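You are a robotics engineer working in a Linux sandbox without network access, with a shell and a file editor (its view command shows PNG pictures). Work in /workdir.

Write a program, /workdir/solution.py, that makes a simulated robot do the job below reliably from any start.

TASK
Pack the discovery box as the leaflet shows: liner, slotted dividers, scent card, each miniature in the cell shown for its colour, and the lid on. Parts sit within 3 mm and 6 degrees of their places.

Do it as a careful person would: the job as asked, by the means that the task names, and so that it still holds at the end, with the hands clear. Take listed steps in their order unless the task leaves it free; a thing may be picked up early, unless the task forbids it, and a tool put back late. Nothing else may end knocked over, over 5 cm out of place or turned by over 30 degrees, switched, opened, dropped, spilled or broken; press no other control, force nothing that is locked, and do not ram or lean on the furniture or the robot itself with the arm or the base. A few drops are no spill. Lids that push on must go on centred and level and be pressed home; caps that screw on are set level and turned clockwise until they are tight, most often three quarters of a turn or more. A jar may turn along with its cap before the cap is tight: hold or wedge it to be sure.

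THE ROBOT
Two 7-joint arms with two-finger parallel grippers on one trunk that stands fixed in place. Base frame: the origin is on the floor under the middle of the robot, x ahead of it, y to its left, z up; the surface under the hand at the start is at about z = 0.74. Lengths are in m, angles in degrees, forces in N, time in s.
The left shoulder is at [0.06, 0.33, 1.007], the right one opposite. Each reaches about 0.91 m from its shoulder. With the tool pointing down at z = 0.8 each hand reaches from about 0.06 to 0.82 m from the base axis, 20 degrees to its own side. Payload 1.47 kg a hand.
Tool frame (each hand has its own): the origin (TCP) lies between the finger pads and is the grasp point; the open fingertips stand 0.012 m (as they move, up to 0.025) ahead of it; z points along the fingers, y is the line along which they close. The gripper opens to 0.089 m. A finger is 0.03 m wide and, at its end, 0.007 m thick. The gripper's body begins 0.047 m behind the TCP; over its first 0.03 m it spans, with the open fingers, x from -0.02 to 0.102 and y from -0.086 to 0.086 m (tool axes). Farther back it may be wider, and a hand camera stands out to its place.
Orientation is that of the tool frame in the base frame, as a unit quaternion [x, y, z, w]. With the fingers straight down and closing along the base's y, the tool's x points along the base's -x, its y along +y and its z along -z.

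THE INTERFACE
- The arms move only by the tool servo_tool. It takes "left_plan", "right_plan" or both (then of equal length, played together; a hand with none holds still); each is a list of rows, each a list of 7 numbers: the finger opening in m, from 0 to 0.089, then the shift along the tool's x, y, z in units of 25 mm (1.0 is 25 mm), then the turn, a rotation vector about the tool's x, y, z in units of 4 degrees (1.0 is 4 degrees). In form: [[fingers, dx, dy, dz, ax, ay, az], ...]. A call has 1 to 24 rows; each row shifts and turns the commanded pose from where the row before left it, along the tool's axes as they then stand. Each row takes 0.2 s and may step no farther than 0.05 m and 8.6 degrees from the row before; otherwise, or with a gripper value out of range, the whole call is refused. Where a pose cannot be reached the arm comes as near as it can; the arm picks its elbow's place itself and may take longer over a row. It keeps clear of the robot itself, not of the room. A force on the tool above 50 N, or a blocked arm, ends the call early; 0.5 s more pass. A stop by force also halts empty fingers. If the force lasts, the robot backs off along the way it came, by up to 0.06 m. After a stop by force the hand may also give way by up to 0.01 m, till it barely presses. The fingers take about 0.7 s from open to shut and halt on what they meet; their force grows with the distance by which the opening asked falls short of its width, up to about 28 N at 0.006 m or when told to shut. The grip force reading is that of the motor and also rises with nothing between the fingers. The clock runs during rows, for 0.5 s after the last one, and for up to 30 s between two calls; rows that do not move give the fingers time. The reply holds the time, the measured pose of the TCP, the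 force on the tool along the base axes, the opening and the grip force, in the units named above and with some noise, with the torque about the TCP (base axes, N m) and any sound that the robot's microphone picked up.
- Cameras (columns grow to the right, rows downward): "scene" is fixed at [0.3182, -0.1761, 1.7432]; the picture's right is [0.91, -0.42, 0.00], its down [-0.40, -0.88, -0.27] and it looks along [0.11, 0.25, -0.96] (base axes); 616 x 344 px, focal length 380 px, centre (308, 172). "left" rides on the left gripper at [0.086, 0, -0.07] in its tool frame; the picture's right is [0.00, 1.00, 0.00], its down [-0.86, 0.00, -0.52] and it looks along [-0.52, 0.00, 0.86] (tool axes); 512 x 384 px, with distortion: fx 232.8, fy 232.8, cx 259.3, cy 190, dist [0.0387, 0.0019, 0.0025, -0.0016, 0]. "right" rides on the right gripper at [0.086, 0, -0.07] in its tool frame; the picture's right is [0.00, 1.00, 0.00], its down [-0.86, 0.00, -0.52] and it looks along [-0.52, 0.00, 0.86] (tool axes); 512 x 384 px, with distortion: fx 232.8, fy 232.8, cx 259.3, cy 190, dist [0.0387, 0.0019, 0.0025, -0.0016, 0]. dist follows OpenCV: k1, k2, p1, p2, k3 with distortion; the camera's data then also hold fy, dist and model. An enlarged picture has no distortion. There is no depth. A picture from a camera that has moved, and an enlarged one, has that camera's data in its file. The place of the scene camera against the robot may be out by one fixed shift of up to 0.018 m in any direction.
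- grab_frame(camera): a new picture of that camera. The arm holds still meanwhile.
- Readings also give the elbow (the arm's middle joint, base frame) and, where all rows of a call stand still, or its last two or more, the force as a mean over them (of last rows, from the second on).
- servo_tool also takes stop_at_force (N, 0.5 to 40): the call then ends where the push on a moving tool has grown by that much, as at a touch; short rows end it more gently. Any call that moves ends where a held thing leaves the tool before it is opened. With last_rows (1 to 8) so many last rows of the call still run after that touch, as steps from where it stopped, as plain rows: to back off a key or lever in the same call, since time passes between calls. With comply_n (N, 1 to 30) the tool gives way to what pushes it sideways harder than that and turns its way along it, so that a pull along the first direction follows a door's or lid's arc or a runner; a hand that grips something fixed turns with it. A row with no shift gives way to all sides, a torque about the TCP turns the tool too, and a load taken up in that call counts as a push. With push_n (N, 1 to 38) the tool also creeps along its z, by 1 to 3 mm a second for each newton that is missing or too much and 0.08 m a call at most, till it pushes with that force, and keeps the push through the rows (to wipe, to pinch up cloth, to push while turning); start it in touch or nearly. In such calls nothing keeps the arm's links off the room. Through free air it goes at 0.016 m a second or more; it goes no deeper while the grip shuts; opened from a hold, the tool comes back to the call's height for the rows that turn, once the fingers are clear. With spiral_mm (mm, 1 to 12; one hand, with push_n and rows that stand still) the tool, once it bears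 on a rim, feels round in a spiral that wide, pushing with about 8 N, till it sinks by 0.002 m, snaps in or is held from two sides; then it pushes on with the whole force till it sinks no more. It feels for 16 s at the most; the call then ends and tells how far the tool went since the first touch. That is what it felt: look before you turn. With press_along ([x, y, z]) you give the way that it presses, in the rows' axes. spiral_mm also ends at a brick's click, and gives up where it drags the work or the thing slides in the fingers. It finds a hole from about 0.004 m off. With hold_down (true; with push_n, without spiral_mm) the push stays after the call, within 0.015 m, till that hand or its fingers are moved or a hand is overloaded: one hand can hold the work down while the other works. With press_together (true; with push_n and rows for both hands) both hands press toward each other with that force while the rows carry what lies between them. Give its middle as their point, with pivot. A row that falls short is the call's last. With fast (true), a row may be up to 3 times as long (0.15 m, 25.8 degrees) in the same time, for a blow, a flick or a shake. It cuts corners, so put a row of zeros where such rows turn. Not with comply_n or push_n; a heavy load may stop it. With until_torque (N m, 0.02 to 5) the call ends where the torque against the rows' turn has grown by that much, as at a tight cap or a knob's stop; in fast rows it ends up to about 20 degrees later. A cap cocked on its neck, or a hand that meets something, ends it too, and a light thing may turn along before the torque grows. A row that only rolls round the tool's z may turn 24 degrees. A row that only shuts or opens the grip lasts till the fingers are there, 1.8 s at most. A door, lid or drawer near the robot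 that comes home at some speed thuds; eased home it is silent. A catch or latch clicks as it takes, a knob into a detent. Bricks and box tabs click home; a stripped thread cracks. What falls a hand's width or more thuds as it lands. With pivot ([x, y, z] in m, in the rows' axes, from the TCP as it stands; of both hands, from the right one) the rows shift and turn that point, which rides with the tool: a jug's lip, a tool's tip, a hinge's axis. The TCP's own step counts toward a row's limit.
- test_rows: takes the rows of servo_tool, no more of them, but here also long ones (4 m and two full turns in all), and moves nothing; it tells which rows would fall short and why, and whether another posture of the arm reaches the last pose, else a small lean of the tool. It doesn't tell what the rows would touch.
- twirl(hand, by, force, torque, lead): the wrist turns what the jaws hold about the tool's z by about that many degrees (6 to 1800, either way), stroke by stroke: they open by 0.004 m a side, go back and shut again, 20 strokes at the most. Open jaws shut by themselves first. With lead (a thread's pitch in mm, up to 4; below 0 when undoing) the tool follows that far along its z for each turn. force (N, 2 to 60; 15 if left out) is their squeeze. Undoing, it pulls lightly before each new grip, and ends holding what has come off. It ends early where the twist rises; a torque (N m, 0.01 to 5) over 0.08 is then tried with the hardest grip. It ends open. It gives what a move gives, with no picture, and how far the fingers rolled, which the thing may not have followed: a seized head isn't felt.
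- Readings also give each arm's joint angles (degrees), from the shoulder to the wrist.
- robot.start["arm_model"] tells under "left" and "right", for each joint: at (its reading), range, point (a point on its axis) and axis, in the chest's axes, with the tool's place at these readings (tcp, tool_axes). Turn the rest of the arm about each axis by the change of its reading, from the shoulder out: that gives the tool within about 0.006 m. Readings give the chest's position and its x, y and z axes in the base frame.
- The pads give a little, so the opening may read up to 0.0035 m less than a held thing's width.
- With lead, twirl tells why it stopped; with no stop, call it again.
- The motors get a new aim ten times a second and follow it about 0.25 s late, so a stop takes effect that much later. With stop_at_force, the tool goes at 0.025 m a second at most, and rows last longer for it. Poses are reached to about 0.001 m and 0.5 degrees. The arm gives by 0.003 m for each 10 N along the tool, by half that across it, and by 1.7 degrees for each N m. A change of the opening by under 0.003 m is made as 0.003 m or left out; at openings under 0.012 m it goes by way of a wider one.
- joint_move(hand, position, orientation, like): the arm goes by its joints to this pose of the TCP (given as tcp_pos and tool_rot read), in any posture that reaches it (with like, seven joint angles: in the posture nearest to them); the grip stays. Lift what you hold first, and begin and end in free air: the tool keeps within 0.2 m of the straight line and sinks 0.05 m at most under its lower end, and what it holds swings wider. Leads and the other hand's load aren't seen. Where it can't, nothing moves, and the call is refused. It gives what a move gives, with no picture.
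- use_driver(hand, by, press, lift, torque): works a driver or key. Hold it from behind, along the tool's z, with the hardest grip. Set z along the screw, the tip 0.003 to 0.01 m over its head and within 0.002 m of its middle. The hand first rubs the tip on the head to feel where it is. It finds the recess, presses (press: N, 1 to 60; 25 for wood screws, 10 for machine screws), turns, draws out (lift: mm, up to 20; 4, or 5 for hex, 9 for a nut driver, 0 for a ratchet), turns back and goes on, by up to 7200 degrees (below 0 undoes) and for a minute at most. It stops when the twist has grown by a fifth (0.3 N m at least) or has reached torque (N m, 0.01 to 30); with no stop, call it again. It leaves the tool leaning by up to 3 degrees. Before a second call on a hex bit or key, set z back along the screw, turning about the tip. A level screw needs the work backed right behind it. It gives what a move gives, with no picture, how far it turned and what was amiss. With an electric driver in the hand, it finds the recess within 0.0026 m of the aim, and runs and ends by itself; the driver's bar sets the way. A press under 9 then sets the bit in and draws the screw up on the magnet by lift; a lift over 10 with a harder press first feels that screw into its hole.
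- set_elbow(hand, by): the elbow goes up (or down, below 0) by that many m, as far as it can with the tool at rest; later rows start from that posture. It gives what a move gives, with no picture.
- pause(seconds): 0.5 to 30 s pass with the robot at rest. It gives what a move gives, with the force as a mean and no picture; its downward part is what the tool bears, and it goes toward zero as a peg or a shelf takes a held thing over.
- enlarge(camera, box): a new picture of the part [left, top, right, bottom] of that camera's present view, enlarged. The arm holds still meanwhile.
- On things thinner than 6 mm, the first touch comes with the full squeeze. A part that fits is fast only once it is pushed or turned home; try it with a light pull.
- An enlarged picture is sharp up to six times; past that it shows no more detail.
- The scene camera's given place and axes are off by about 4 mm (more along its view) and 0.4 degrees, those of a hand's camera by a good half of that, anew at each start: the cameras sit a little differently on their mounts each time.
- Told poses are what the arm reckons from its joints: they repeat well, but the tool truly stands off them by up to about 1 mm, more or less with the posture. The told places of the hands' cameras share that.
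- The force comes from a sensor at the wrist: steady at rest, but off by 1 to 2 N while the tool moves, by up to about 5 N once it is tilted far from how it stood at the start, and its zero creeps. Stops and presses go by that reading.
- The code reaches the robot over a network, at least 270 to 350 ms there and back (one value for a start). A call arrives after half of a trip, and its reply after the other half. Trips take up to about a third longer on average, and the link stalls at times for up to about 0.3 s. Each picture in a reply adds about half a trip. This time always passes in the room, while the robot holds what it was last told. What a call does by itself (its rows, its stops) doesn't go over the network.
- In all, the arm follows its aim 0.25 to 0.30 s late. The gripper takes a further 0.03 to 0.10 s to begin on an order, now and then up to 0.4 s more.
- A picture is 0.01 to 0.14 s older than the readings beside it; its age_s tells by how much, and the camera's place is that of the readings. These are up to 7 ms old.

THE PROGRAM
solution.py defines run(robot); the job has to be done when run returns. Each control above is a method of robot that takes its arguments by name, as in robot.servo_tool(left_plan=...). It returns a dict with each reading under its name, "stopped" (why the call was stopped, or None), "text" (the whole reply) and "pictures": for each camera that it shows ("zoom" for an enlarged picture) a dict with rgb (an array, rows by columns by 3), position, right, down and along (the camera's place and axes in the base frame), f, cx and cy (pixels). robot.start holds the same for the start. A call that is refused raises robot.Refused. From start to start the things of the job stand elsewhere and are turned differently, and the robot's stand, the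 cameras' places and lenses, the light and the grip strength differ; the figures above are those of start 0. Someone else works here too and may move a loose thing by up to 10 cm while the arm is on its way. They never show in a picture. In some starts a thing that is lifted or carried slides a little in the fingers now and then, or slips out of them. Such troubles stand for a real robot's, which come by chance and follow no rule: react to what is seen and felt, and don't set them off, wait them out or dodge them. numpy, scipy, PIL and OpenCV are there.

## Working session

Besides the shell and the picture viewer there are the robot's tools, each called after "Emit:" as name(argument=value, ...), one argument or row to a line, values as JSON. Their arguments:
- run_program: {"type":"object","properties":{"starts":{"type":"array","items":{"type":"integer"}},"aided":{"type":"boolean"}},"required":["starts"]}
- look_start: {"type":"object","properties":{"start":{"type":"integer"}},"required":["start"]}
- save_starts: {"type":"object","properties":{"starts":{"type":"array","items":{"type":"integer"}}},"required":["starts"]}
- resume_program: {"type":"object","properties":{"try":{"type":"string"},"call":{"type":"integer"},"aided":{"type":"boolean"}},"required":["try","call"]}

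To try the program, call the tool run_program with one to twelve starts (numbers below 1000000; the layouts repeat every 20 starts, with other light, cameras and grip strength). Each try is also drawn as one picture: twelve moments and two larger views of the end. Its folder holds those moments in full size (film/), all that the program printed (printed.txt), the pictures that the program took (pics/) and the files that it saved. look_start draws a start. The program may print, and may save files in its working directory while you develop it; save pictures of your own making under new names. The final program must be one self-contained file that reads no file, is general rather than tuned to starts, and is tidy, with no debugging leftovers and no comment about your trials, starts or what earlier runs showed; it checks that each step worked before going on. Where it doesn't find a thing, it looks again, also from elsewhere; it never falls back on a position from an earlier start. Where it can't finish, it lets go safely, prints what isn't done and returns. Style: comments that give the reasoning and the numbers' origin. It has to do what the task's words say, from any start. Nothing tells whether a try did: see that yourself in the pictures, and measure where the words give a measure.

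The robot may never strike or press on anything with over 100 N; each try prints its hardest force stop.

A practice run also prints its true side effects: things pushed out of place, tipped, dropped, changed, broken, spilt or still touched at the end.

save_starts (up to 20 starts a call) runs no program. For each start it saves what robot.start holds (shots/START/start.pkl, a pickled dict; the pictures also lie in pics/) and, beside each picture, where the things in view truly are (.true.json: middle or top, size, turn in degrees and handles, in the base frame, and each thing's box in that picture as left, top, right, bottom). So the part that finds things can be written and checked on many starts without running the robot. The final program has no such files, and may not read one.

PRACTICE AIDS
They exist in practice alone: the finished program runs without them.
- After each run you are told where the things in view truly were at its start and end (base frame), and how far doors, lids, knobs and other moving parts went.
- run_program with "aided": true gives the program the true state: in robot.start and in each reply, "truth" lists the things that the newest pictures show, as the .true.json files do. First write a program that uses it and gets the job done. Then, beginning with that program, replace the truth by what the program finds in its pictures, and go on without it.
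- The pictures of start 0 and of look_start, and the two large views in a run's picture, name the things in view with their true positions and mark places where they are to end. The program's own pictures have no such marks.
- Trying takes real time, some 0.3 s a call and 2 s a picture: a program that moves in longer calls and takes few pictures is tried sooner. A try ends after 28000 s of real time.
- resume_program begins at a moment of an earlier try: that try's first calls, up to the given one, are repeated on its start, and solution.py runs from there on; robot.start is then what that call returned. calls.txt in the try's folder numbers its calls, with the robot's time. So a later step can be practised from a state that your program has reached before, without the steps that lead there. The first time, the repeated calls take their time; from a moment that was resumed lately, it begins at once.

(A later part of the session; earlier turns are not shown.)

```bash
cd /workdir && ls && wc -l src/*.py && cat src/c_vision.py
```

```text
__pycache__
build.sh
caps.pkl
dev.py
drop.py
drop2.py
drop3.py
drop4.py
e1.py
e2.py
e3.py
e4.py
e5.py
e6.py
e_left.npy
e_right.npy
ed.py
exp.py
exp0.py
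exp1.py
exp2.py
exp3.py
exp4.py
exp5.py
lg.py
lib0.py
linertest.py
linertest2.py
linertest3.py
m1.py
m2.py
m3.py
meas.py
mont.py
mt.py
old
pics
rec.py
runs
shim.py
shots
slide.py
solution.py
src
start0
sv
t1.py
t10.py
t11.py
t12.py
t13.py
t14.py
t15.py
t16.py
t17.py
t18.py
t19.py
t2.py
t20.py
t21.py
t22.py
t23.py
t24.py
t25.py
t26.py
t27.py
t28.py
t29.py
t3.py
t30.py
t31.py
t32.py
t33.py
t4.py
t5.py
t6.py
t7.py
t8.py
t9.py
tb.py
tc.py
td.py
te.py
tf.py
tg.py
th.py
ti.py
tj.py
tk.py
tl.py
tm.py
tools.py
v
   125 src/a_geom.py
   482 src/b_shapes.py
   518 src/c_vision.py
   245 src/d_arm.py
   113 src/dev_hooks.py
  1090 src/e_job.py
  2573 total
# ---------------------------------------------------------------- pictures and outline fitting

# Mixes of R, G, B, of which the best counts. "maroon" and "yellow" are near zero on wood, so
# shadows barely show in them. "black" is for dark grey against wood, white or maroon.
CHANNEL_MIX = {"light": [(0, 0.3, 0.7)], "maroon": [(1, -1.3, 0)], "yellow": [(0.5, 0.5, -1.6)],
               "black": [(-0.8, -0.2, 0), (-1, 1, 0)]}
CHANNELS = [*CHANNEL_MIX, "any"]

# Hue, half its range, and the ranges of saturation and of brightness (wood is 1), as measured
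# in pictures balanced on the table's wood. The first nine are the miniatures' colours.
COLOURS = {
    "red": (2, 10, 0.42, 2, 0.62, 9), "orange": (24, 8, 0.52, 2, 0.7, 9),
    "yellow": (45, 8, 0.52, 2, 0.7, 9), "green": (112, 28, 0.24, 2, 0.4, 9),
    "teal": (180, 22, 0.26, 2, 0.45, 9), "blue": (228, 18, 0.3, 2, 0.45, 9),
    "purple": (272, 24, 0.24, 2, 0.4, 9), "pink": (337, 16, 0.2, 0.5, 0.78, 9),
    "white": (0, 360, -1, 0.17, 0.8, 9),
    "maroon": (352, 18, 0.17, 2, 0.2, 0.95), "gold": (40, 10, 0.52, 2, 0.3, 9),
    "black": (0, 360, -1, 2, -1, 0.42), "charcoal": (0, 360, -1, 0.35, -1, 0.44),
    "wood": (35, 10, 0.22, 0.5, 0.55, 9), "mat": (0, 360, -1, 0.15, 0.35, 0.75)}
SCENTS = list(COLOURS)[:9]
WOOD = np.array([1, 0.85, 0.64])  # its colour where paper comes out neutral


def wood_in(rgb):
    """The colour that the table's wood has in a wide picture, or None if it shows too little."""
    hue, saturation, value = cv2.split(cv2.cvtColor(rgb.astype(np.float32) / 255, cv2.COLOR_RGB2HSV))
    wooden = (abs(hue - 40) < 13) & (abs(saturation - 0.4) < 0.15) & (value > 0.3)
    return np.median(rgb[wooden], 0) if wooden.mean() > 0.05 else None


class View:
    """A picture without distortion, with the pose of its camera and the solids that are known
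    to stand in the way."""

    def __init__(self, picture, mount_error=np.eye(4), solids=(), wood=180 * WOOD):
        self.rgb = picture["rgb"]
        self.focal = np.array([picture["f"], picture.get("fy", picture["f"])], float)
        self.centre = np.array([picture["cx"], picture["cy"]], float)
        if picture.get("dist") is not None:
            K = np.array([[self.focal[0], 0, self.centre[0]], [0, self.focal[1], self.centre[1]],
                          [0, 0, 1]])
            self.rgb = cv2.undistort(self.rgb, K, np.array(picture["dist"], float))
        axes = np.column_stack([picture[k] for k in ("right", "down", "along")])
        self.told = pose(1000 * np.array(picture["position"]),
                         np.degrees(Rotation.from_matrix(axes).as_rotvec()))
        self.pose = self.told @ mount_error
        self.solids, self.wood = list(solids), wood
        self.smooth = cv2.GaussianBlur(self.rgb.astype(np.float32), (0, 0), 0.6)
        self.image = self.smooth * (180 / max(float(np.percentile(self.smooth.max(2), 85)), 20))

    @property
    def eye(self):
        return self.pose[:3, 3]

    def project(self, points):
        c = apply(inverse(self.pose), points)
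        return c[..., :2] / np.maximum(c[..., 2:], 1) * self.focal + self.centre

    def inside(self, pixels, margin=0):
        size = np.array(self.rgb.shape[1::-1])
        return np.all((pixels >= margin) & (pixels <= size - 1 - margin), axis=-1)

    def sample(self, image, points):
        """The image's values at an array (rows x columns x 3) of points."""
        return cv2.remap(image, self.project(points).astype(np.float32), None, cv2.INTER_LINEAR)

    @cached_property
    def open(self):
        """1 where the picture shows the room rather than the hand or what it holds."""
        return cv2.erode(self.unhidden(self.solids), np.ones((5, 5)))

    def unhidden(self, solids):
        """1 where the picture shows none of the solids."""
        height, width = self.rgb.shape[:2]
        pixels = np.dstack(np.meshgrid(np.arange(1, width, 3), np.arange(1, height, 3)))
        rays = np.dstack([(pixels - self.centre) / self.focal, np.ones(pixels.shape[:2])])
        free = ~hidden(apply(self.pose, 600 * rays.reshape(-1, 3)), self.eye, solids)
        free = cv2.resize(free.reshape(rays.shape[:2]).astype(np.float32), (width, height))
        return cv2.erode(free * self.rgb.any(2), np.ones((3, 3)))

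    @cached_property
    def hsv(self):
        return cv2.cvtColor((self.smooth * WOOD / self.wood).astype(np.float32), cv2.COLOR_RGB2HSV)


def likeness(hsv, colour, shaded=False):
    """From 0 to 1, how well pixels have a colour; the borders of its ranges are soft. The ranges
    are for faces that look up; `shaded` lets in flanks too, except where they would be just grey."""
    middle, reach, palest, deepest, darkest, lightest = COLOURS[colour]
    darkest *= 1 if not shaded else 0.75 if colour == "white" else 0.4
    hue, saturation, value = np.moveaxis(hsv, -1, 0)
    margins = [(reach - abs(wrap(hue - middle))) / 4, (saturation - palest) / 0.08,
               (deepest - saturation) / 0.08, (value - darkest) / 0.1, (lightest - value) / 0.1]
    return np.clip(np.minimum.reduce(margins) + 0.5, 0, 1).astype(np.float32)


class TableMap:
    """Views laid over each other on a level grid, to spot things by their colour patterns."""
    cell = 2.0

    def __init__(self, views, low, high):
        self.views, self.layers = views, {}
        x, y = np.meshgrid(*(np.arange(a, b, self.cell) for a, b in zip(low, high)))
        self.points = np.dstack([x, y, np.full(x.shape, TABLE)])

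    def layer(self, colour, height):
        """In what share of the views the points at this height have the colour."""
        if (colour, height) not in self.layers:
            points, total, seen = self.points + height * Z, 0, 0
            for view in self.views:
                # Glare pales what is seen from straight above, and flat views smear it.
                slope = np.linalg.norm((points - view.eye)[..., :2], axis=2) / (view.eye[2] - TABLE)
                weight = np.interp(slope, (0.1, 0.3, 1, 1.5), (0.3, 1, 1, 0))
                weight *= view.sample(view.open, points)
                total += weight * view.sample(likeness(view.hsv, colour), points)
                seen += weight
            self.layers[colour, height] = (total / np.maximum(seen, 0.2)).astype(np.float32)
        return self.layers[colour, height]

    def slab(self, colour, allowed, width, top):
        """The rectangle round all stretches of a colour that have this width, as (shape, pose)."""
        wide = ndimage.binary_opening((self.layer(colour, 0) > 0.7) & allowed,
                                      np.ones(2 * [int(width / self.cell)]))
        middle, size, yaw = cv2.minAreaRect(self.points[wide][:, :2].astype(np.float32))
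        return Slab(size), upright(*middle, TABLE + top, yaw)

    def spot(self, shape, allowed, turns):
        """The pose where the shape's pattern fits best, and its score: about 1 for a clear find."""
        reach = np.ceil((np.abs(shape.extent[:, 0]).max() * 1.2 + 35) / self.cell)
        x, y = np.meshgrid(*2 * [np.arange(-reach, reach + 1) * self.cell])
        best = (None, -np.inf)
        for yaw in turns:
            cos, sin = np.cos(np.radians(yaw)), np.sin(np.radians(yaw))
            kernels = {}
            for weight, colour, height, region in shape.pattern:
                mask = region(cos * x + sin * y, cos * y - sin * x)
                kernels[colour, height] = kernels.get((colour, height), 0) + weight * mask / mask.sum()
            score = sum(cv2.filter2D(self.layer(*key), -1, kernel) for key, kernel in kernels.items())
            score[~allowed] = -np.inf
            cell = np.unravel_index(score.argmax(), score.shape)
            if score[cell] > best[1]:
                best = (upright(*self.points[cell], yaw), score[cell])
        return best


class Edges:
    """The visible edge samples of a shape at pose T in one view, and the contrast that the
    picture shows across each of them, up to `reach` mm to either side."""

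    def __init__(self, view, shape, T, reach):
        table = np.array(shape.outline(apply(inverse(T), view.eye))).reshape(-1, 12)
        points = apply(T, table[:, :3])
        along, inward = table[:, 3:6] @ T[:3, :3].T, table[:, 6:9] @ T[:3, :3].T
        across = unit(np.cross(along, points - view.eye))
        across *= np.where(np.sum(across * inward, 1) < 0, -1, 1)[:, None]
        points -= across * table[:, 11:]
        solids = view.solids + [(T, solid) for solid in shape.solids]
        keep = view.inside(view.project(points), 4) & ~hidden(points, view.eye, solids)
        self.points, self.across, table = points[keep], across[keep], table[keep]
        self.view, self.count = view, int(keep.sum())
        if not self.count:
            return
        self.pixel = np.median(apply(inverse(view.pose), self.points)[:, 2]) / view.focal[0]
        self.step = self.pixel / 2
        half = int(reach / self.step) + 4
        self.offsets = np.arange(-half + 1, half) * self.step
        line = self.points[:, None] + np.outer(np.arange(-half, half + 1), self.step)[None] \
            * self.across[:, None]
        profile = sum(view.sample(view.image, line + k * self.pixel * along[keep][:, None])
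                      for k in (-1.5, 0, 1.5)) / 3
        slope = profile[:, 2:] - profile[:, :-2]
        self.contrast = np.linalg.norm(slope, axis=2) / 1.7
        for index, mixes in enumerate(CHANNEL_MIX.values()):
            rows = table[:, 9] == index
            self.contrast[rows] = (slope[rows] @ np.transpose(mixes)).max(2) * table[rows, 10:11]

    def rates(self, pivot):
        """How far each sample moves across its edge per mm and degree of motion about `pivot`."""
        turn = np.radians(np.cross(self.points - pivot[:3, 3], self.across))
        return np.hstack([self.across @ pivot[:3, :3], turn @ pivot[:3, :3]])

    def votes(self, blur):
        """Contrast squashed to 0..1, so that no strong stray edge outvotes several true ones."""
        strength = np.maximum(self.contrast, 0)
        votes = ndimage.maximum_filter1d(strength / (strength + 8), 1 + 2 * int(blur / self.step), 1)
        return ndimage.gaussian_filter1d(votes, max(0.5 * blur / self.step, 0.5), 1)

    def nearest(self, reach):
        """Offset to each sample's best edge, and whether it stands out from the grain."""
        c = self.contrast
        peak = np.zeros(c.shape, bool)
        peak[:, 1:-1] = (c[:, 1:-1] >= c[:, 2:]) & (c[:, 1:-1] > c[:, :-2]) & (c[:, 1:-1] > 2.5)
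        merit = peak * np.sqrt(np.abs(c)) * np.exp(-(self.offsets / reach) ** 2)
        j = np.clip(merit.argmax(1), 1, c.shape[1] - 2)
        rows = np.arange(self.count)
        left, top, right = c[rows, j - 1], c[rows, j], c[rows, j + 1]
        fine = np.clip(0.5 * (left - right) / np.minimum(left - 2 * top + right, -1e-6), -1, 1)
        return self.offsets[j] + fine * self.step, peak[rows, j]


class Fit:
    """A fitted pose; `matched` is the share of the outline that lies on edges in the pictures."""

    def __init__(self, T, matched=0.0, count=0):
        self.pose, self.matched, self.count = T, matched, count
        self.merit = matched * count / (count + 20)  # a few samples match too easily


def moved_about(pivot, motion):
    return pivot @ pose(motion[:3], motion[3:]) @ inverse(pivot)


def search_grid(views, shape, T, pivot, spread):
    """The best start for a fit, from a grid over the three least certain freedoms."""
    seen = [e for e in (Edges(view, shape, T, 0) for view in views) if e.count]
    if not seen:
        return T
    lever = np.percentile(np.abs(np.vstack([e.rates(pivot) for e in seen])), 85, axis=0)
    span = 2.5 * spread * lever
    blur = max(span.max() / 10, 0.4)
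    axes = [np.zeros(1)] * 6
    for k in np.argsort(-span)[:3]:
        axes[k] = np.linspace(-2.5, 2.5, 1 + 2 * int(np.ceil(1.5 * span[k] / blur))) * spread[k]
    grid = np.array(list(itertools.product(*axes)))
    score = np.zeros(len(grid))
    for edges in (Edges(e.view, shape, T, 2.5 * span.max() + 1) for e in seen):
        votes = edges.votes(blur)
        for rates, row in zip(edges.rates(pivot), votes):
            score += np.interp(grid @ rates, edges.offsets, row, left=0, right=0)
    score *= 1 - 0.01 * np.sum((grid / spread) ** 2, 1)
    return moved_about(pivot, grid[score.argmax()]) @ T


def refine(views, shape, T, guess, spread, pivot):
    """Pull the outline from T onto the nearest edges, with ever shorter reach."""
    for reach in (2.0, 1.4, 1.0, 0.7, 0.5, 0.5):
        rates, offsets, scales, count = [], [], [], 0
        for view in views:
            scale = max(reach, 2 * np.linalg.norm(T[:3, 3] - view.eye) / view.focal[0])
            edges = Edges(view, shape, T, 1.5 * scale)
            count += edges.count
            if edges.count:
                offset, found = edges.nearest(scale)
                rates.append(edges.rates(pivot)[found])
                offsets.append(offset[found])
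                scales.append(np.full(found.sum(), scale))
        if count < 8:
            return Fit(guess)
        J, offset, scale = np.vstack(rates), np.concatenate(offsets), np.concatenate(scales)
        so_far = inverse(pivot) @ T @ inverse(guess) @ pivot
        state, motion = np.r_[so_far[:3, 3], turn_of(so_far)], np.zeros(6)
        for _ in range(4):
            # Neighbouring samples err together, so each counts as good to 0.7 only.
            weight = 1 / (0.7 * (1 + (2 * (offset - J @ motion) / scale) ** 2)) ** 2
            motion = np.linalg.solve(J.T @ (J * weight[:, None]) + np.diag(spread ** -2.0),
                                     J.T @ (weight * offset) - state / spread ** 2)
        T = moved_about(pivot, motion) @ T
    return Fit(T, np.sum(np.abs(offset - J @ motion) < 0.6 * scale) / count, count / len(views))


def fit(views, shape, guess, spread, pivot=None, thorough=True):
    """Fit a shape's outline to the views. `spread` is how far (one sigma, in shift and turn about
    `pivot`) the true pose may be from the guess."""
    spread = np.array(spread, float)
    pivot = guess if pivot is None else pivot
    best = refine(views, shape, search_grid(views, shape, guess, pivot, spread), guess, spread, pivot)
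    # A rim has two edges, and a side may have caught on the wrong one: shake it loose.
    for shake in np.vstack([np.diag(spread), -np.diag(spread)]) * 2:
        if thorough and best.matched < 0.95:
            other = refine(views, shape, moved_about(pivot, shake) @ best.pose, guess, spread, pivot)
            best = other if other.merit > best.merit + 0.02 else best
    return best


def fit_turned(views, shape, guesses, spread, pivot=None):
    """The best fit from several guesses. Each gets a thorough try only if a quick one is unclear."""
    def best_of(starts, thorough):
        return max((fit(views, shape, T, spread, pivot, thorough) for T in starts),
                   key=lambda result: result.merit)
    best = best_of([best_of(guesses, False).pose], True)
    return best if best.matched > 0.9 else best_of([best.pose, *guesses], True)


def fit_mount(views, shape, guess):
    """The offset of the camera that took the views of a thing on the table or the mat, and the
    thing's place; None if they disagree. Each view alone puts the thing off by that offset,
    turned as the camera was."""
    alone = [fit([view], shape, guess, (3, 3, 3, 1, 1, 1.5)) for view in views]
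    good = [(view, result.pose) for view, result in zip(views, alone) if result.matched > 0.8]
    if len(good) < 4:
        return None
    # Least squares for the place and the offset; each equation is divided by its sigma.
    rows = [np.hstack([np.eye(3), -view.pose[:3, :3]]) for view, _ in good]
    rows = np.vstack(rows + [np.eye(6)[3:] / 3.5, np.eye(6)[2:3] / 0.7])
    values = np.concatenate([T[:3, 3] for _, T in good] + [np.zeros(3), [(TABLE + 1) / 0.7]])
    solution = np.linalg.lstsq(rows, values, rcond=None)[0]
    if np.abs(rows @ solution - values)[:-4].max() > 2:
        return None
    return pose(solution[3:]), upright(*solution[:3], yaw_of(good[0][1]))


def colours_drawn(view, plan):
    """The cells' colours in the leaflet's drawing round the pose `plan`; None if they are unclear.
    The drawing has the card at the top, and the box is its only wide, closed dark frame."""
    x, z = np.meshgrid(*2 * [np.arange(-58, 58, 0.25)])
    sheet = view.sample(view.smooth, apply(plan, np.dstack([x, 0 * x, z])))
    paper = np.percentile(sheet, 65, (0, 1))
    box = ndimage.minimum_filter(ndimage.binary_fill_holes(sheet[..., 1] < 0.55 * paper[1]), 81)
    if not box.any():
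        return None
    low, high = np.argwhere(box).min(0) - 40, np.argwhere(box).max(0) + 40
    dots = (low + high + (np.array(CELLS) - (0, Liner.offset))[:, ::-1] / Box.half[::-1] * (high - low)) / 2
    rgb = np.array([sheet[i - 5:i + 6, j - 5:j + 6].mean((0, 1)) for i, j in dots.astype(int)])
    hsv = cv2.cvtColor((1.2 * rgb[None] / paper).astype(np.float32), cv2.COLOR_RGB2HSV)[0]
    match = np.array([likeness(hsv, colour) for colour in SCENTS]).T
    cells, colours = optimize.linear_sum_assignment(-match)
    return [SCENTS[k] for k in colours] if np.sort(match[cells, colours])[1] > 0.5 else None


def colour_blobs(views, colour, points):
    """For a solid grid of points 3 apart, how well the views agree on a small blob of a colour."""
    shares, seen = [], 0
    flat = points.reshape(len(points), -1, 3)
    for view in views:
        open_ = view.sample(view.open, flat)
        shares.append(open_ * view.sample(likeness(view.hsv, colour), flat) + 0.3 * (1 - open_))
        seen += open_
    hull = (np.prod(shares, 0) ** (2 / len(views)) * (seen > 1.5)).reshape(points.shape[:3])
    return ndimage.gaussian_filter(hull, 2.5) - 1.5 * ndimage.gaussian_filter(hull, 8)


def cap_shows(views, colour, T):
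    """From 0 to 1, how well the two best views show a colour where the cap of a miniature at T
    would be; glare or the card may spoil a third."""
    points = apply(T, [list(itertools.product((-3, 3), (-3, 3), (48, 54)))])
    shares = [view.sample(likeness(view.hsv, colour, True), points).mean() for view in views]
    return sum(sorted(shares)[-2:]) / 2


class Patch:
    """The colours that a view shows round a point, at 2 mm a pixel."""
    grid = np.dstack(np.meshgrid(*2 * [np.arange(-40, 41)]))

    def __init__(self, view, point, colour):
        self.toward = unit(view.eye - point)
        right = unit(np.cross(self.toward, view.pose[:3, 1]))
        self.axes = np.column_stack([right, np.cross(self.toward, right)]) / 2
        points = point + self.grid @ (4 * self.axes.T)
        self.open = view.sample(view.open, points)
        self.layers = [self.open * view.sample(likeness(view.hsv, c, True), points)
                       for c in (colour, "white")]

    def scores(self, shape, R, shifts):
        """How well the shape, turned by R and with its middle so shifted, explains the patch."""
        masks = np.zeros((3, 49, 49), np.float32)  # its colour, white, and all of it
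        toward = self.toward @ R
        faces = sorted(shape.faces, key=lambda face: face[2].mean(0) @ toward)
        for layer, normal, corners in faces:
            # Glass that is seen at a flat angle mirrors the table instead of showing the core.
            weight = 1 if normal is None else np.clip((normal @ toward - 0.3) / 0.4, 0, 1)
            pixels = 16 * (24 + (corners - shape.middle * Z) @ R.T @ self.axes)
            hull = cv2.convexHull(pixels.astype(np.int32))
            for k, mask in enumerate(masks):
                if weight or k == 2:
                    cv2.fillConvexPoly(mask, hull, float(k == 2 or weight * (k == layer)), shift=4)
        halo = cv2.dilate(masks[2], np.ones((7, 7))) - masks[2]
        score = (cv2.filter2D(self.layers[0], -1, masks[0] - 0.5 * halo)
                 + cv2.filter2D(self.layers[1], -1, 1.5 * masks[1])
                 - cv2.filter2D(self.open, -1, 0.35 * (masks[0] + 1.5 * masks[1])))
        return ndimage.map_coordinates(score, (40 + shifts @ self.axes).T[::-1], order=1)


def fit_fallen(views, shape, point):
    """Fit a miniature in any attitude within 30 of a point. Its colours, tried in all attitudes
    about 15 degrees apart, give the likeliest poses; its edges decide between them."""
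    patches = [Patch(view, point, shape.colour) for view in views]
    shifts = np.array(list(itertools.product(np.arange(-30, 31, 3.0), repeat=3)))
    shifts = shifts[shifts[:, 2] + point[2] > TABLE + shape.half - 3]
    found = []
    for tilt, roll in itertools.product((0, 20, 40, 60, 75, 90, 105, 125, 150, 180), (0, 30, 60)):
        for heading in np.linspace(0, 360, int(24 * np.sin(np.radians(tilt))) + 1, endpoint=False):
            T = upright(yaw=heading) @ pose(turn=(0, tilt, 0)) @ upright(yaw=roll)
            score = sum(patch.scores(shape, T[:3, :3], shifts) for patch in patches)
            level = tilt == 0 or (tilt, roll) == (90, 0)
            found.append((-score.max() * (1.1 if level else 1),
                          pose(point + shifts[score.argmax()]) @ T @ upright(z=-shape.middle)))
    # From above, its colours hardly tell how a standing one is turned.
    standing = [found[0][1] @ upright(yaw=turn) for turn in shape.guesses]
    fits = [fit_turned(views, shape, standing, (2, 2, 2, 1.5, 1.5, 5), found[0][1] @ upright(z=45))]
    fits += [fit(views, shape, T, (1.5, 1.5, 1.5, 5, 5, 8), T @ upright(z=25), thorough=rank < 3)
             for rank, (_, T) in enumerate(sorted(found, key=lambda option: option[0])[:8])]
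    best = max(fits[1:], key=lambda result: result.merit)
    best = fit(views, shape, best.pose, (1, 1, 1, 3, 3, 4), best.pose @ upright(z=25))
    return best if best.merit > fits[0].merit + 0.05 else fits[0]


class ColourSpace:
    """A solid grid that tells how well the views agree on a colour at each point: up to 0.4 for
    it and down to -0.6 against it. A view has no say where the `things` hide the point, and none
    in favour where the colour may be theirs or lie beyond what is `on_table`."""

    def __init__(self, views, middle, radius, cell, things, on_table):
        self.views, self.cell, self.things, self.layers = views, cell, things, {}
        self.low = np.r_[middle[:2] - radius, TABLE - 2.5 * cell]
        axes = map(np.arange, self.low, (*middle[:2] + radius, TABLE + 110), 3 * [cell])
        self.points = np.stack(np.meshgrid(*axes, indexing="ij"), -1)
        self.solids = [solid for thing in things for solid in thing.solids()]
        flat = self.points.reshape(-1, 3)
        self.clear = [~hidden(flat, view.eye, self.solids) for view in views]
        self.plain = [on_table(view.eye + (flat - view.eye) * (TABLE - view.eye[2])
                               / (flat[:, 2:] - view.eye[2])) for view in views]
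        self.free = (flat[:, 2] > TABLE - cell) & on_table(flat)
        for T, (low, high) in self.solids:
            local = apply(inverse(T), flat)
            self.free &= np.maximum(low - local, local - high).max(1) > -1.5

    def layer(self, colour):
        if colour not in self.layers:
            alike = [(thing.pose, solid + [[-1], [1]]) for thing in self.things
                     if colour in thing.shape.colours for solid in thing.shape.bulk]
            rows, total = self.points.reshape(len(self.points), -1, 3), 0
            for view, clear, plain in zip(self.views, self.clear, self.plain):
                shown, telling, like = (view.sample(image, rows).ravel() for image in (
                    view.open, view.unhidden(alike), likeness(view.hsv, colour, colour != "white")))
                total += clear * shown * np.minimum(like - 0.6, 0.4 * plain * telling)
            self.layers[colour] = np.where(self.free, total / len(self.views), -0.6)
        return self.layers[colour]

    def agreement(self, colour, points):
        """The mean over the last axis of an array of points."""
        cells = np.moveaxis(((points - self.low) / self.cell + 0.5).astype(int), -1, 0)
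        return self.layer(colour)[np.ravel_multi_index(cells, self.points.shape[:3], "clip")].mean(-1)

    def search(self, shape, apart):
        """The likeliest poses of a shape that lie `apart`, the best first. Random attitudes are
        hung on points of its first colour; the best then climb by ever smaller random steps."""
        def rate(R, places):
            score = sum(weight * self.agreement(colour, (marks - middle) @ R.swapaxes(1, 2) + places[:, None])
                        for weight, colour, marks in shape.marks)
            return np.where(R[:, 2, 2] < shape.least_upright, -1, score)
        chance, middle = np.random.default_rng(0), shape.extent.mean(0)
        _, colour, marks = shape.marks[0]
        odds = np.maximum(self.layer(colour), 1e-3) ** 2
        R = Rotation.from_quat(chance.normal(size=(60000, 4))).as_matrix()
        places = (chance.choice(self.points.reshape(-1, 3), len(R), p=odds / odds.sum())
                  - np.einsum("nij,nj->ni", R, chance.choice(marks, len(R)) - middle))
        best = np.argsort(-rate(R, places))[:200]
        for step in np.geomspace(10, 1, 25):
            steps = chance.normal(0, step, (200 * 40, 6)) * (chance.random((200 * 40, 6)) < 0.5)
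            steps[::40] = 0
            R = np.repeat(R[best], 40, 0) @ Rotation.from_rotvec(np.radians(steps[:, 3:])).as_matrix()
            places = np.repeat(places[best], 40, 0) + steps[:, :3]
            scores = rate(R, places)
            best = scores.reshape(200, 40).argmax(1) + 40 * np.arange(200)
        chosen = []
        for k in best[np.argsort(-scores[best])]:
            if all(np.linalg.norm(places[k] - places[j]) > apart for j in chosen):
                chosen.append(k)
        return [pose(places[k], turn_of(R[k])) @ pose(-middle) for k in chosen]


def fit_loose(space, shape, seeds):
    """Fit a shape in any attitude, from where its colours put it and from the seeds: places where
    it may well stand although little of its colour would show. Other things have such edges too,
    so the colour counts toward the merit."""
    views, middle, (_, colour, marks) = space.views, pose(shape.extent.mean(0)), shape.marks[0]
    starts = [*seeds, *space.search(shape, 5)[:8]]
    twins = [thing for thing in space.things if thing.shape is shape]
    for view in views:
        view.solids = view.solids + space.solids

    def attempt(T, spread, thorough):
        result = fit(views, shape, T, spread, T @ middle, thorough)
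        points = apply(result.pose, marks)
        expected = any(is_near(result.pose, seed, 10, 10) for seed in seeds)
        result.merit += 0.6 * max(space.agreement(colour, points), 0.2 if expected else -1)
        if any(np.median([twin.distance(point) for point in points]) < 3 for twin in twins):
            result.merit = 0
        return result
    best = max((attempt(T @ upright(yaw=turn), (3.5, 2, 2, 5, 2, 2), False)
                for T in starts for turn in shape.guesses), key=lambda result: result.merit)
    return max(best, attempt(best.pose, (1.5, 1, 1, 3, 1, 1), True), key=lambda result: result.merit)


def slots_show(views, shape, T):
    """How clearly the slots show in a divider at T: above zero if they are where they belong,
    below if they are in its other half."""
    total = 0
    for view, half in itertools.product(views, (-1, 1)):
        heights = shape.height / 2 + half * shape.slotted * np.arange(3, 15.0)
        lines = apply(T, [[(x + dx, 0, z) for dx in np.arange(-4, 4.1, 1)]
                          for x in (-Liner.pitch / 2, Liner.pitch / 2) for z in heights])
        rgb = view.sample(view.image, lines)
        sides = (rgb[:, :1] + rgb[:, -1:]) / 2
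        contrast = (np.linalg.norm(rgb[:, 3:6] - sides, axis=2).max(1)
                    - np.linalg.norm(rgb[:, 0] - sides[:, 0], axis=1))
        shown = view.inside(view.project(lines[:, 4]), 8) & ~hidden(lines[:, 4], view.eye, view.solids)
        facing = abs(unit(view.eye - T[:3, 3]) @ T[:3, 1])
        total += half * facing * np.mean(shown * np.clip(contrast / 10 - 1, -0.5, 1))
    return total


def heading_shows(views, T):
    """The same for the card, which has a heading 5 to 11 under its top on both faces. Seen square
    on, that line is 25 to 30 % darker than the paper beside it, the small print at most 15 %."""
    total = 0
    for view, half in itertools.product(views, (-1, 1)):
        heights = CARD.height / 2 + half * np.arange(16, 28)
        lines = apply(T, [[(x, 0, z) for x in range(-24, 25, 2)] for z in heights])
        green = view.sample(view.image, lines)[..., 1].mean(1)
        darkest = 2 + green[2:8].argmin()
        ink = 1 - green[darkest] / max(min(green[:darkest].max(), green[darkest:].max()), 1)
        shown = view.inside(view.project(lines[4]), 2) & ~hidden(lines[4], view.eye, view.solids)
        facing = abs(unit(view.eye - T[:3, 3]) @ T[:3, 1])
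        total += half * facing * shown.mean() * (min(ink, 0.3) - 0.2 * facing)
    return total
```

```bash
cd /workdir && sed -n 1,420p src/e_job.py
```

```text
# ---------------------------------------------------------------- the bench: what is where

def cheapest(options):
    """Of tuples that begin with a cost, the one with the lowest."""
    return min(options, key=lambda option: option[0], default=(np.inf,))


def insist(step, *arguments):
    """Try a step up to three times."""
    for _ in range(2):
        try:
            return step(*arguments)
        except Lost:
            raise
        except Trouble as trouble:
            print(f"Trouble: {trouble}.")
    return step(*arguments)


class Bench:
    """The things on the table, and moving the arms among them."""

    def __init__(self, robot):
        self.arms = self.left, self.right = Arm(robot, "left"), Arm(robot, "right")
        self.leaflet, self.lid = Thing("leaflet", Leaflet()), Thing("lid", Lid())
        self.box, self.liner = Thing("box", Box()), Thing("liner", Liner())
        self.plates = []
        self.rack = Thing("rack", Rack(self.plates))
        self.plates += [Thing(name, shape, upright(0, y, z), self.rack) for name, shape, y, z in (
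            ("first black divider", BLACK_DIVIDER, -60, 12),
            ("second black divider", BLACK_DIVIDER, -30, 12),
            ("first yellow divider", YELLOW_DIVIDER, 0, 12),
            ("second yellow divider", YELLOW_DIVIDER, 30, 12), ("scent card", CARD, 60, 4))]
        self.card = self.plates[-1]
        self.slots = {plate: plate.local for plate in self.plates}
        self.miniatures = {c: Thing(c + " miniature", Miniature(c)) for c in SCENTS}
        # In this order they are spotted: what is found first rules out its place for the rest.
        self.things = [self.leaflet, self.lid, self.box, self.rack, self.liner,
                       *self.miniatures.values(), *self.plates]
        self.base = self.box  # what the next part is set into or onto
        self.table = self.bare = None

    def around(self, thing):
        """The other things whose places are known and that no hand holds."""
        return [other for other in self.things
                if other is not thing and other.known and other.carrier not in self.arms]

    def on_table(self, points):
        return (self.table.inset(points) > 8) & (self.leaflet.inset(points) < 0)

    def strain(self, arm, T):
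        """How awkward a tool pose is: about 0.1 if easy, infinite if it cannot be done."""
        lean = 180 - tilt_of(T)
        slack = min(arm.slack(T), arm.slack(raised(T, max(CARRY - T[2, 3], 0))))
        if slack < 6 or lean > 100 or abs(arm.roll(T)) > 150 or (room := self.leaflet_room(T)) < 4:
            return np.inf
        # What stands beyond our table is unknown, so a low hand should not hang over its edge.
        hand = apply(T, hand_points(OPEN))
        overhang = -self.table.inset(hand[hand[:, 2] < TABLE + 140]).min(initial=0)
        across = max(-arm.mirror * T[1, 3], 0)
        mishaps = sum(is_near(T, old, 25, 20) for old in arm.mishaps)
        return ((arm.roll(T) / 130) ** 4 + 8 / slack + overhang / 30 + across / 300
                + max(18 - room, 0) / 2 + 6 * mishaps)

    def effort(self, arm, thing, T, grip):
        """The strain of gripping a thing at T, and more the nearer the hand comes to all else."""
        tool = T @ grip
        hand = apply(tool, hand_points(thing.shape.span(grip) + 8))
        if 180 - tilt_of(tool) > 62 or hand[:, 2].min() < TABLE + 2:
            return np.inf
        cost = self.strain(arm, tool)
        if cost < np.inf and thing.carrier is not self.rack:
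            room = min(other.distance(hand) for other in self.around(thing))
            cost += np.interp(room, (-10, 0, 3, 10), (40, 6, 1, 0))
        return cost

    def leaflet_room(self, T):
        """How far the hand stays from the leaflet's board and what props it up."""
        x, y, z = apply(inverse(self.leaflet.pose @ Leaflet.board) @ T, hand_points(OPEN)).T
        return np.maximum.reduce([abs(x) - 210, -y, z - 300]).min()

    def go(self, arm, goal, opening=None):
        """Take an arm somewhere over the table, with the other one out of its way. An arm that
        has wound itself up to a joint's limit gets there from its rest posture."""
        for other in self.arms:
            if other is not arm or (arm.twist > 150 and not arm.load):
                self.park(other)
        try:
            self.travel(arm, goal, opening)
        except Short:
            self.park(arm, force=True)
            arm.mishaps.append(goal)
            self.travel(arm, goal, opening)
            arm.mishaps.pop()

    def travel(self, arm, goal, opening=None):
        """Rise to carrying height, cross over and come down; if the leaflet is in the way, cross
        by way of a point nearer to the robot."""
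        up, over = (raised(T, max(CARRY - T[2, 3], 0)) for T in (arm.aim, goal))
        route = [up, over, goal]
        if self.table and min(map(self.leaflet_room, arm.path(up, over, arm.joints[6], 30)[0])) < 15:
            nearer = up.copy()
            nearer[:3, 3] = (self.leaflet.pose[0, 3] - 200, (up[1, 3] + over[1, 3]) / 2, CARRY + 40)
            route.insert(1, nearer)
        arm.move(*route, opening=opening)

    def park(self, arm, force=False):
        if difference(arm.aim, arm.rest)[0] > 10:
            try:
                self.travel(arm, arm.rest)
            except Short:
                if arm.pose[2, 3] < CARRY - 10:  # too low for a move by the joints
                    raise
                force = True
            force = force or arm.twist > 90
        if force:
            arm.untwist()


class Lookout(Bench):
    """Finding things with the hands' cameras."""

    def picture(self, arm, points=None):
        view = arm.picture(points)
        view.solids += arm.load.solids() if arm.load else []
        return view

    def packed_solids(self):
        return [solid for thing in self.things if thing.carrier is self.base for solid in thing.solids()]

    def overview(self, shift=0.0):
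        """Views that cover the whole table, taken with the free hands."""
        views = []
        for arm in self.arms:
            if not arm.load:
                m = arm.mirror
                for x, y, lean in ((380, 270, 20), (630, 250, 30), (460 + 40 * m, 0, 30 + 5 * m)):
                    self.go(arm, tool_down((x - shift, y * m, TABLE + 330), 180, lean), OPEN)
                    views.append(arm.picture())
        return views

    def survey(self, shift=0.0):
        """Spot all that stands on the table before the work begins."""
        chart = TableMap(self.overview(shift), *WORKPLACE)
        self.table = Thing("table", *chart.slab("wood", True, 42, 0))
        loose = [thing for thing in self.things if thing.carrier is None]
        for i, thing in enumerate(loose):
            self.spot(thing, chart, loose[:i], thing.shape.turns)
        # What is not wood, mat or the place of a part is someone else's thing: keep 45 from it.
        mat = ndimage.binary_opening(chart.layer("mat", 0) > 0.7, np.ones((21, 21)))
        mat = ndimage.binary_dilation(mat, iterations=25)
        ours = chart.layer("wood", 0) + chart.layer("mat", 0) * mat > 0.6
        for thing in self.around(self.leaflet):
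            ours |= thing.inset(chart.points) > -30
        ours = ndimage.binary_closing(ours, iterations=2)
        self.bare = chart.points[ndimage.distance_transform_edt(ours) * chart.cell > 45][::23]
        return [thing.name for thing in loose if not thing.known]

    def spot(self, thing, chart, others, turns):
        """Update a thing's pose from its colour pattern, away from the others' places."""
        allowed = self.table.inset(chart.points) > (60 if thing is self.leaflet else 5)
        for other in others:
            if other is not thing and other.known and other.carrier is None:
                allowed &= other.inset(chart.points) < -8
        T, score = chart.spot(thing.shape, allowed, turns)
        if score < 0.3:
            return False
        thing.pose = raised(T, 1 + (Box.floor if self.box.carrier is thing else 0))
        return True

    def spot_near(self, thing, view, radius, turns):
        middle, reach = thing.pose[:2, 3], radius + np.abs(thing.shape.extent[:, 0]).max() + 40
        before = thing.pose
        if self.spot(thing, TableMap([view], middle - reach, middle + reach), self.things[:5], turns) \
                and np.linalg.norm(thing.pose[:2, 3] - middle) < radius:
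            return True
        thing.pose = before
        return False

    def viewpoints(self, point, arm, distance, leans=(0, 55)):
        """Tool poses for looking at a point, as (strain, pose). Upright or leaning by 55, the
        camera looks down at 27 degrees off the vertical."""
        found = []
        for yaw, lean in itertools.product(range(0, 360, 30), leans):
            T = arm.looking_at(point, distance + 0.8 * lean, yaw, lean)
            found.append((self.strain(arm, T) + lean / 100, T))
        return [option for option in found if option[0] < np.inf]

    def look_round(self, point, distance, radius, count):
        """Views of a point from several sides, by the free hand that gets round it best."""
        def ease(arm):
            return sum(1 / (1 + cost) for cost, _ in self.viewpoints(point, arm, distance))
        arm = max((arm for arm in self.arms if not arm.load), key=ease)
        views, options = [], self.viewpoints(point, arm, distance)

        def likeness_of_ray(T):
            return max((unit(apply(T, arm.mount[:3, 3]) - point) @ unit(view.eye - point)
                        for view in views), default=0)
        while options and len(views) < count:
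            _, index = cheapest((cost + 12 * likeness_of_ray(T) + difference(T, arm.aim)[1] / 300, i)
                                for i, (cost, T) in enumerate(options))
            with contextlib.suppress(Short):  # another side will do
                self.go(arm, options.pop(index)[1], OPEN)
                views.append(arm.picture(point + corners_of(np.zeros((2, 3)), radius)))
        return views

    def measure(self, thing, arm, enough=0.6):
        """Fit a thing from where the hand is. Returns the view, or None if it isn't there."""
        shape, before = thing.shape, thing.pose
        view = self.picture(arm, thing.corners(25))
        turns = shape.turns if shape.symmetry == 4 else yaw_of(before) + np.arange(-8, 9, 2)
        self.spot_near(thing, view, 25, turns)  # glare may hide its colour; then start from before
        view.solids += self.packed_solids() if thing is self.base else []
        best = fit_turned([view], shape, [thing.pose @ upright(yaw=turn) for turn in shape.guesses],
                          shape.spread)
        thing.pose = best.pose if best.merit > enough else before
        return view if best.merit > enough else None

    def look_at(self, thing, arms, distance, tried=()):
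        """Take the first arm that can to an easy, untried viewpoint. Returns the arm, or None."""
        cost, *choice = cheapest(
            (cost + rank + sum(difference(T, old)[1] < 45 for old in tried), arm, T)
            for rank, arm in enumerate(arms) if not arm.load
            for cost, T in self.viewpoints(thing.middle, arm, distance))
        if cost == np.inf:
            return None
        self.go(*choice, OPEN)
        return choice[0]

    def locate(self, thing, arms):
        """Measure a large thing from close by. If it is not where it was, look round there from
        higher up, and then over the whole table. Returns the close view."""
        tried = []
        for attempt in range(5):
            arm = self.look_at(thing, arms, 250, tried)
            if arm:
                tried.append(arm.aim)
                # Three of four sides also fit a wrong pose, so at first it takes more than that.
                view = self.measure(thing, arm, 0.72 - 0.03 * attempt)
                if view:
                    return view
                print(f"The {thing.name} is not where it was; looking for it.")
                self.look_at(thing, [arm], 380)
                if attempt != 2 and self.spot_near(thing, self.picture(arm), 150, thing.shape.turns):
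                    continue
            chart = TableMap(self.overview(20 * attempt), *WORKPLACE)
            self.spot(thing, chart, self.things[:5], thing.shape.turns)
        raise Lost(f"the {thing.name} was not found")

    def locate_in_rack(self, plate, arms):
        """A plate has 3 of play along its slot and leans a little, so it gets a fit of its own."""
        plate.local = self.slots[plate]
        view = self.locate(self.rack, arms)
        view.solids += [(self.rack.pose, Rack.extent)]
        view.solids += [solid for other in self.plates if other is not plate
                        and other.carrier is self.rack for solid in other.solids()]
        result = fit([view], plate.shape, plate.pose, (1.5, 0.5, 0.2, 1.5, 0.2, 0.7),
                     plate.pose @ upright(z=12))
        if result.matched < 0.6:
            plate.ride_on(None)
            raise Trouble(f"the {plate.name} is not in its slot")
        plate.pose = result.pose

    def locate_fallen(self, thing, seat):
        """Seek a plate, the liner or the lid in any attitude: where it fell, then round there,
        then all over the table. A clear fit ends the search; else the best one counts."""
        shape, fell, best = thing.shape, thing.middle, Fit(None)
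        seeds = [self.base.pose @ seat @ upright(yaw=turn) for turn in (0, 180)]
        if thing in self.slots:
            seeds.append(self.rack.pose @ self.slots[thing])
        if lies_flat(thing):
            seeds.append(thing.pose)
        for attempt in range(3):
            points = [fell]
            if attempt:
                views = self.look_round(fell, 320, 300, 3) if attempt == 1 else self.overview()
                region = (fell, 220, 4) if attempt == 1 else (self.table.middle, 550, 6)
                found = ColourSpace(views, *region, self.around(thing), self.on_table).search(shape, 60)
                points = [apply(T, shape.extent.mean(0)) for T in found[:3]]
            for point in points:
                best = max(best, self.examine_fallen(thing, point, seeds), key=lambda result: result.merit)
                if best.merit > 0.74 - 0.05 * attempt:
                    thing.pose = best.pose
                    return
        raise Lost(f"the {thing.name} was not found")

    def examine_fallen(self, thing, point, seeds):
        """Look at a place from three sides and fit the thing there. If it lies off the middle of
        the views, look again."""
        shape = thing.shape
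        for _ in range(2):
            views = self.look_round(point, 220, 90, 3)
            if len(views) < 3:
                return Fit(None)
            result = fit_loose(ColourSpace(views, point, 110, 2.5, self.around(thing), self.on_table),
                               shape, seeds)
            before, point = point, apply(result.pose, shape.extent.mean(0))
            if result.merit < 0.6 or np.linalg.norm((point - before)[:2]) < 40:
                break
        if thing in self.plates and (slots_show(views, shape, result.pose) if shape.slotted
                                     else heading_shows(views, result.pose)) < 0:
            result.pose = result.pose @ shape.upside_down
        return result

    def locate_miniature(self, thing, arms):
        """One view is enough for a miniature that still stands where it stood. Any other is
        sought by its colour, first nearby and then all over the table, in any attitude."""
        if thing.settled:
            arm = self.look_at(thing, arms, 200)
            if arm and self.measure(thing, arm):
                return
            print(f"The {thing.name} is not as it was; looking for it.")
        middle, examined, best = thing.middle, [], Fit(None)
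        for attempt in range(3):
            if attempt == 0:
                views, region = self.look_round(middle, 320, 300, 3), (middle[:2] - 190, middle[:2] + 190)
            else:
                views, region = self.overview(40 * attempt - 40), WORKPLACE
            enough = 0.56 - 0.08 * attempt  # a label in the shade looks like wood and matches less
            for point in self.blobs(thing, views, region)[:3]:
                if best.merit < enough and sum(np.linalg.norm(point - old) < 20 for old in examined) < 2:
                    examined.append(point)
                    best = max(best, self.examine(thing, point), key=lambda result: result.merit)
            if best.merit >= enough:
                thing.pose = best.pose
                thing.settled = tilt_of(thing.pose) < 5 and self.box.inset(thing.middle) < 0
                return
        raise Lost(f"the {thing.name} was not found")

    def blobs(self, thing, views, region):
        """Where a miniature may be by its colour, the likeliest places first. Other parts and
        the leaflet's drawings have such colours too."""
        axes = [np.arange(low, high, 3.0)
                for low, high in zip((*region[0], TABLE), (*region[1], TABLE + 95))]
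        points = np.stack(np.meshgrid(*axes, indexing="ij"), -1)
        score = colour_blobs(views, thing.shape.colour, points) if views else 0 * points[..., 0]
        peaks = (score == ndimage.maximum_filter(score, 15)) & (score > 0.03)
        merit = score[peaks] * np.exp(-np.linalg.norm(points[peaks] - thing.middle, axis=1) / 300)
        return [point for point in points[peaks][np.argsort(-merit)]
                if self.table.inset(point) > 0 and self.leaflet.inset(point) < 10
                and all(other.distance(point, other.shape.solids) > 8 for other in self.around(thing))]

    def examine(self, thing, point):
        """Look at a place from three sides and fit the miniature there, if it is there. In a
        cell too little of it shows for a fit, but the cell tells its pose."""
        views, colour = self.look_round(point, 210, 55, 3), thing.shape.colour
        if len(views) < 3:
            return Fit(None)
        for cell in CELLS if self.base is self.liner else ():
            if cap_shows(views, colour, self.liner.pose @ upright(*cell)) > 0.7:
                return Fit(self.liner.pose @ upright(*cell), 1, 100)
        result = fit_fallen(views, thing.shape, point)
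        return result if cap_shows(views, colour, result.pose) > 0.5 else Fit(None)

    def calibrate(self, arm):
        """A hand's camera sits up to 6 mm off its told place. Views of one thing from several
        sides, upright and leaning, only agree once that is allowed for."""
        def ease(thing):  # the box's rounded, glossy rim is the hardest to measure
            return (sum(cost < 1 for cost, _ in self.viewpoints(thing.middle, arm, 250))
                    - 8 * (thing is self.box))
        for thing in sorted((self.liner, self.lid, self.box), key=ease, reverse=True):
            views, used = [self.locate(thing, [arm])], [arm.aim]
            for lean in (0, 0, 55, 55):
                cost, *view = cheapest((60 * cost - min(difference(T, old)[1] for old in used), T)
                                       for cost, T in self.viewpoints(thing.middle, arm, 250, [lean]))
                if cost < 30:
                    self.go(arm, *view)
                    used += view
                    views.append(self.picture(arm, thing.corners(12)))
            result = fit_mount(views, thing.shape, thing.pose)
            if result:
                arm.mount_error, thing.pose = result
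                return
        raise Trouble(f"the {arm.side} camera could not be calibrated")

    def read_leaflet(self):
        """The colours of the nine cells, row by row from the card, out of the drawing "from above"."""
        plan = self.leaflet.pose @ Leaflet.plan
        for yaw, lean in ((0, 75), (15, 68), (-15, 68), (0, 55)):
            _, arm, T = cheapest((self.strain(arm, T), arm, T) for arm in self.arms
                                 for T in [arm.looking_at(plan[:3, 3], 300, yaw_of(plan) - 90 + yaw, lean)])
            self.go(arm, T)
            colours = colours_drawn(arm.picture(plan[:3, 3] + corners_of(np.zeros((2, 3)), 45)), plan)
            if colours:
                return colours
        raise Trouble("the leaflet could not be read")

    def view_of_load(self, arm):
        """A picture of as much of the load as the fingers leave to be seen."""
        corners = apply(arm.load.local, corners_of(arm.load.shape.extent, 6))
        return arm.picture(apply(arm.pose, [*corners[corners[:, 0] > -30], (0, 0, 10)]))

    def measure_held(self, arm, view, doubtful):
        """Fit the load, which may have slid or turned between the pads. Where it does not stand
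        out from what lies behind it, a second picture with another background settles it."""
        thing, tool, view.solids = arm.load, arm.pose, arm.solids()
        guess, pads = thing.pose, tool @ pose((0, 0, finger_tip(arm.gap) - 6))
        spread = np.array([1.2, 0.6, 1.2, 0.3, 1.2, 2.5 if thing.shape.symmetry == 4 else 0.4])
        best = fit([view], thing.shape, guess, spread, pads)
        if best.matched < 0.88 or doubtful:
            arm.move(min((upright(x, y, 10) @ arm.aim for x in (-85, 85) for y in (-85, 85)),
                         key=lambda T: self.strain(arm, T)))
            second = self.view_of_load(arm)
            second.pose, second.solids = view.pose, view.solids  # the load rides with the camera
            best, wider = (fit([view, second], thing.shape, guess, spread * scale, pads)
                           for scale in (1, (3, 1, 3, 1, 4, 2)))
            best = wider if wider.matched > best.matched + 0.1 else best
        if best.matched > 0.55:
            thing.local = inverse(tool) @ best.pose
        if best.matched <= 0.55 or not thing.shape.suits(inverse(thing.local)):
            raise Trouble(f"the {thing.name} does not sit in the fingers as it should")

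    def fit_base(self, arm):
        """Fit the box or liner from where the hand is. Returns the fit and the view. If it has
        been nudged by more than 5, only a wider search gets past the edges next to the right ones."""
        view, shape, T = self.picture(arm, self.base.corners(6)), self.base.shape, self.base.pose
        view.solids += self.packed_solids()
        best = fit([view], shape, T, (1.5, 1.5, 0.7, 0.5, 0.5, 0.8))
        if best.matched < 0.95:
            wider = fit([view], shape, T, (4, 4, 0.7, 0.5, 0.5, 1))
```

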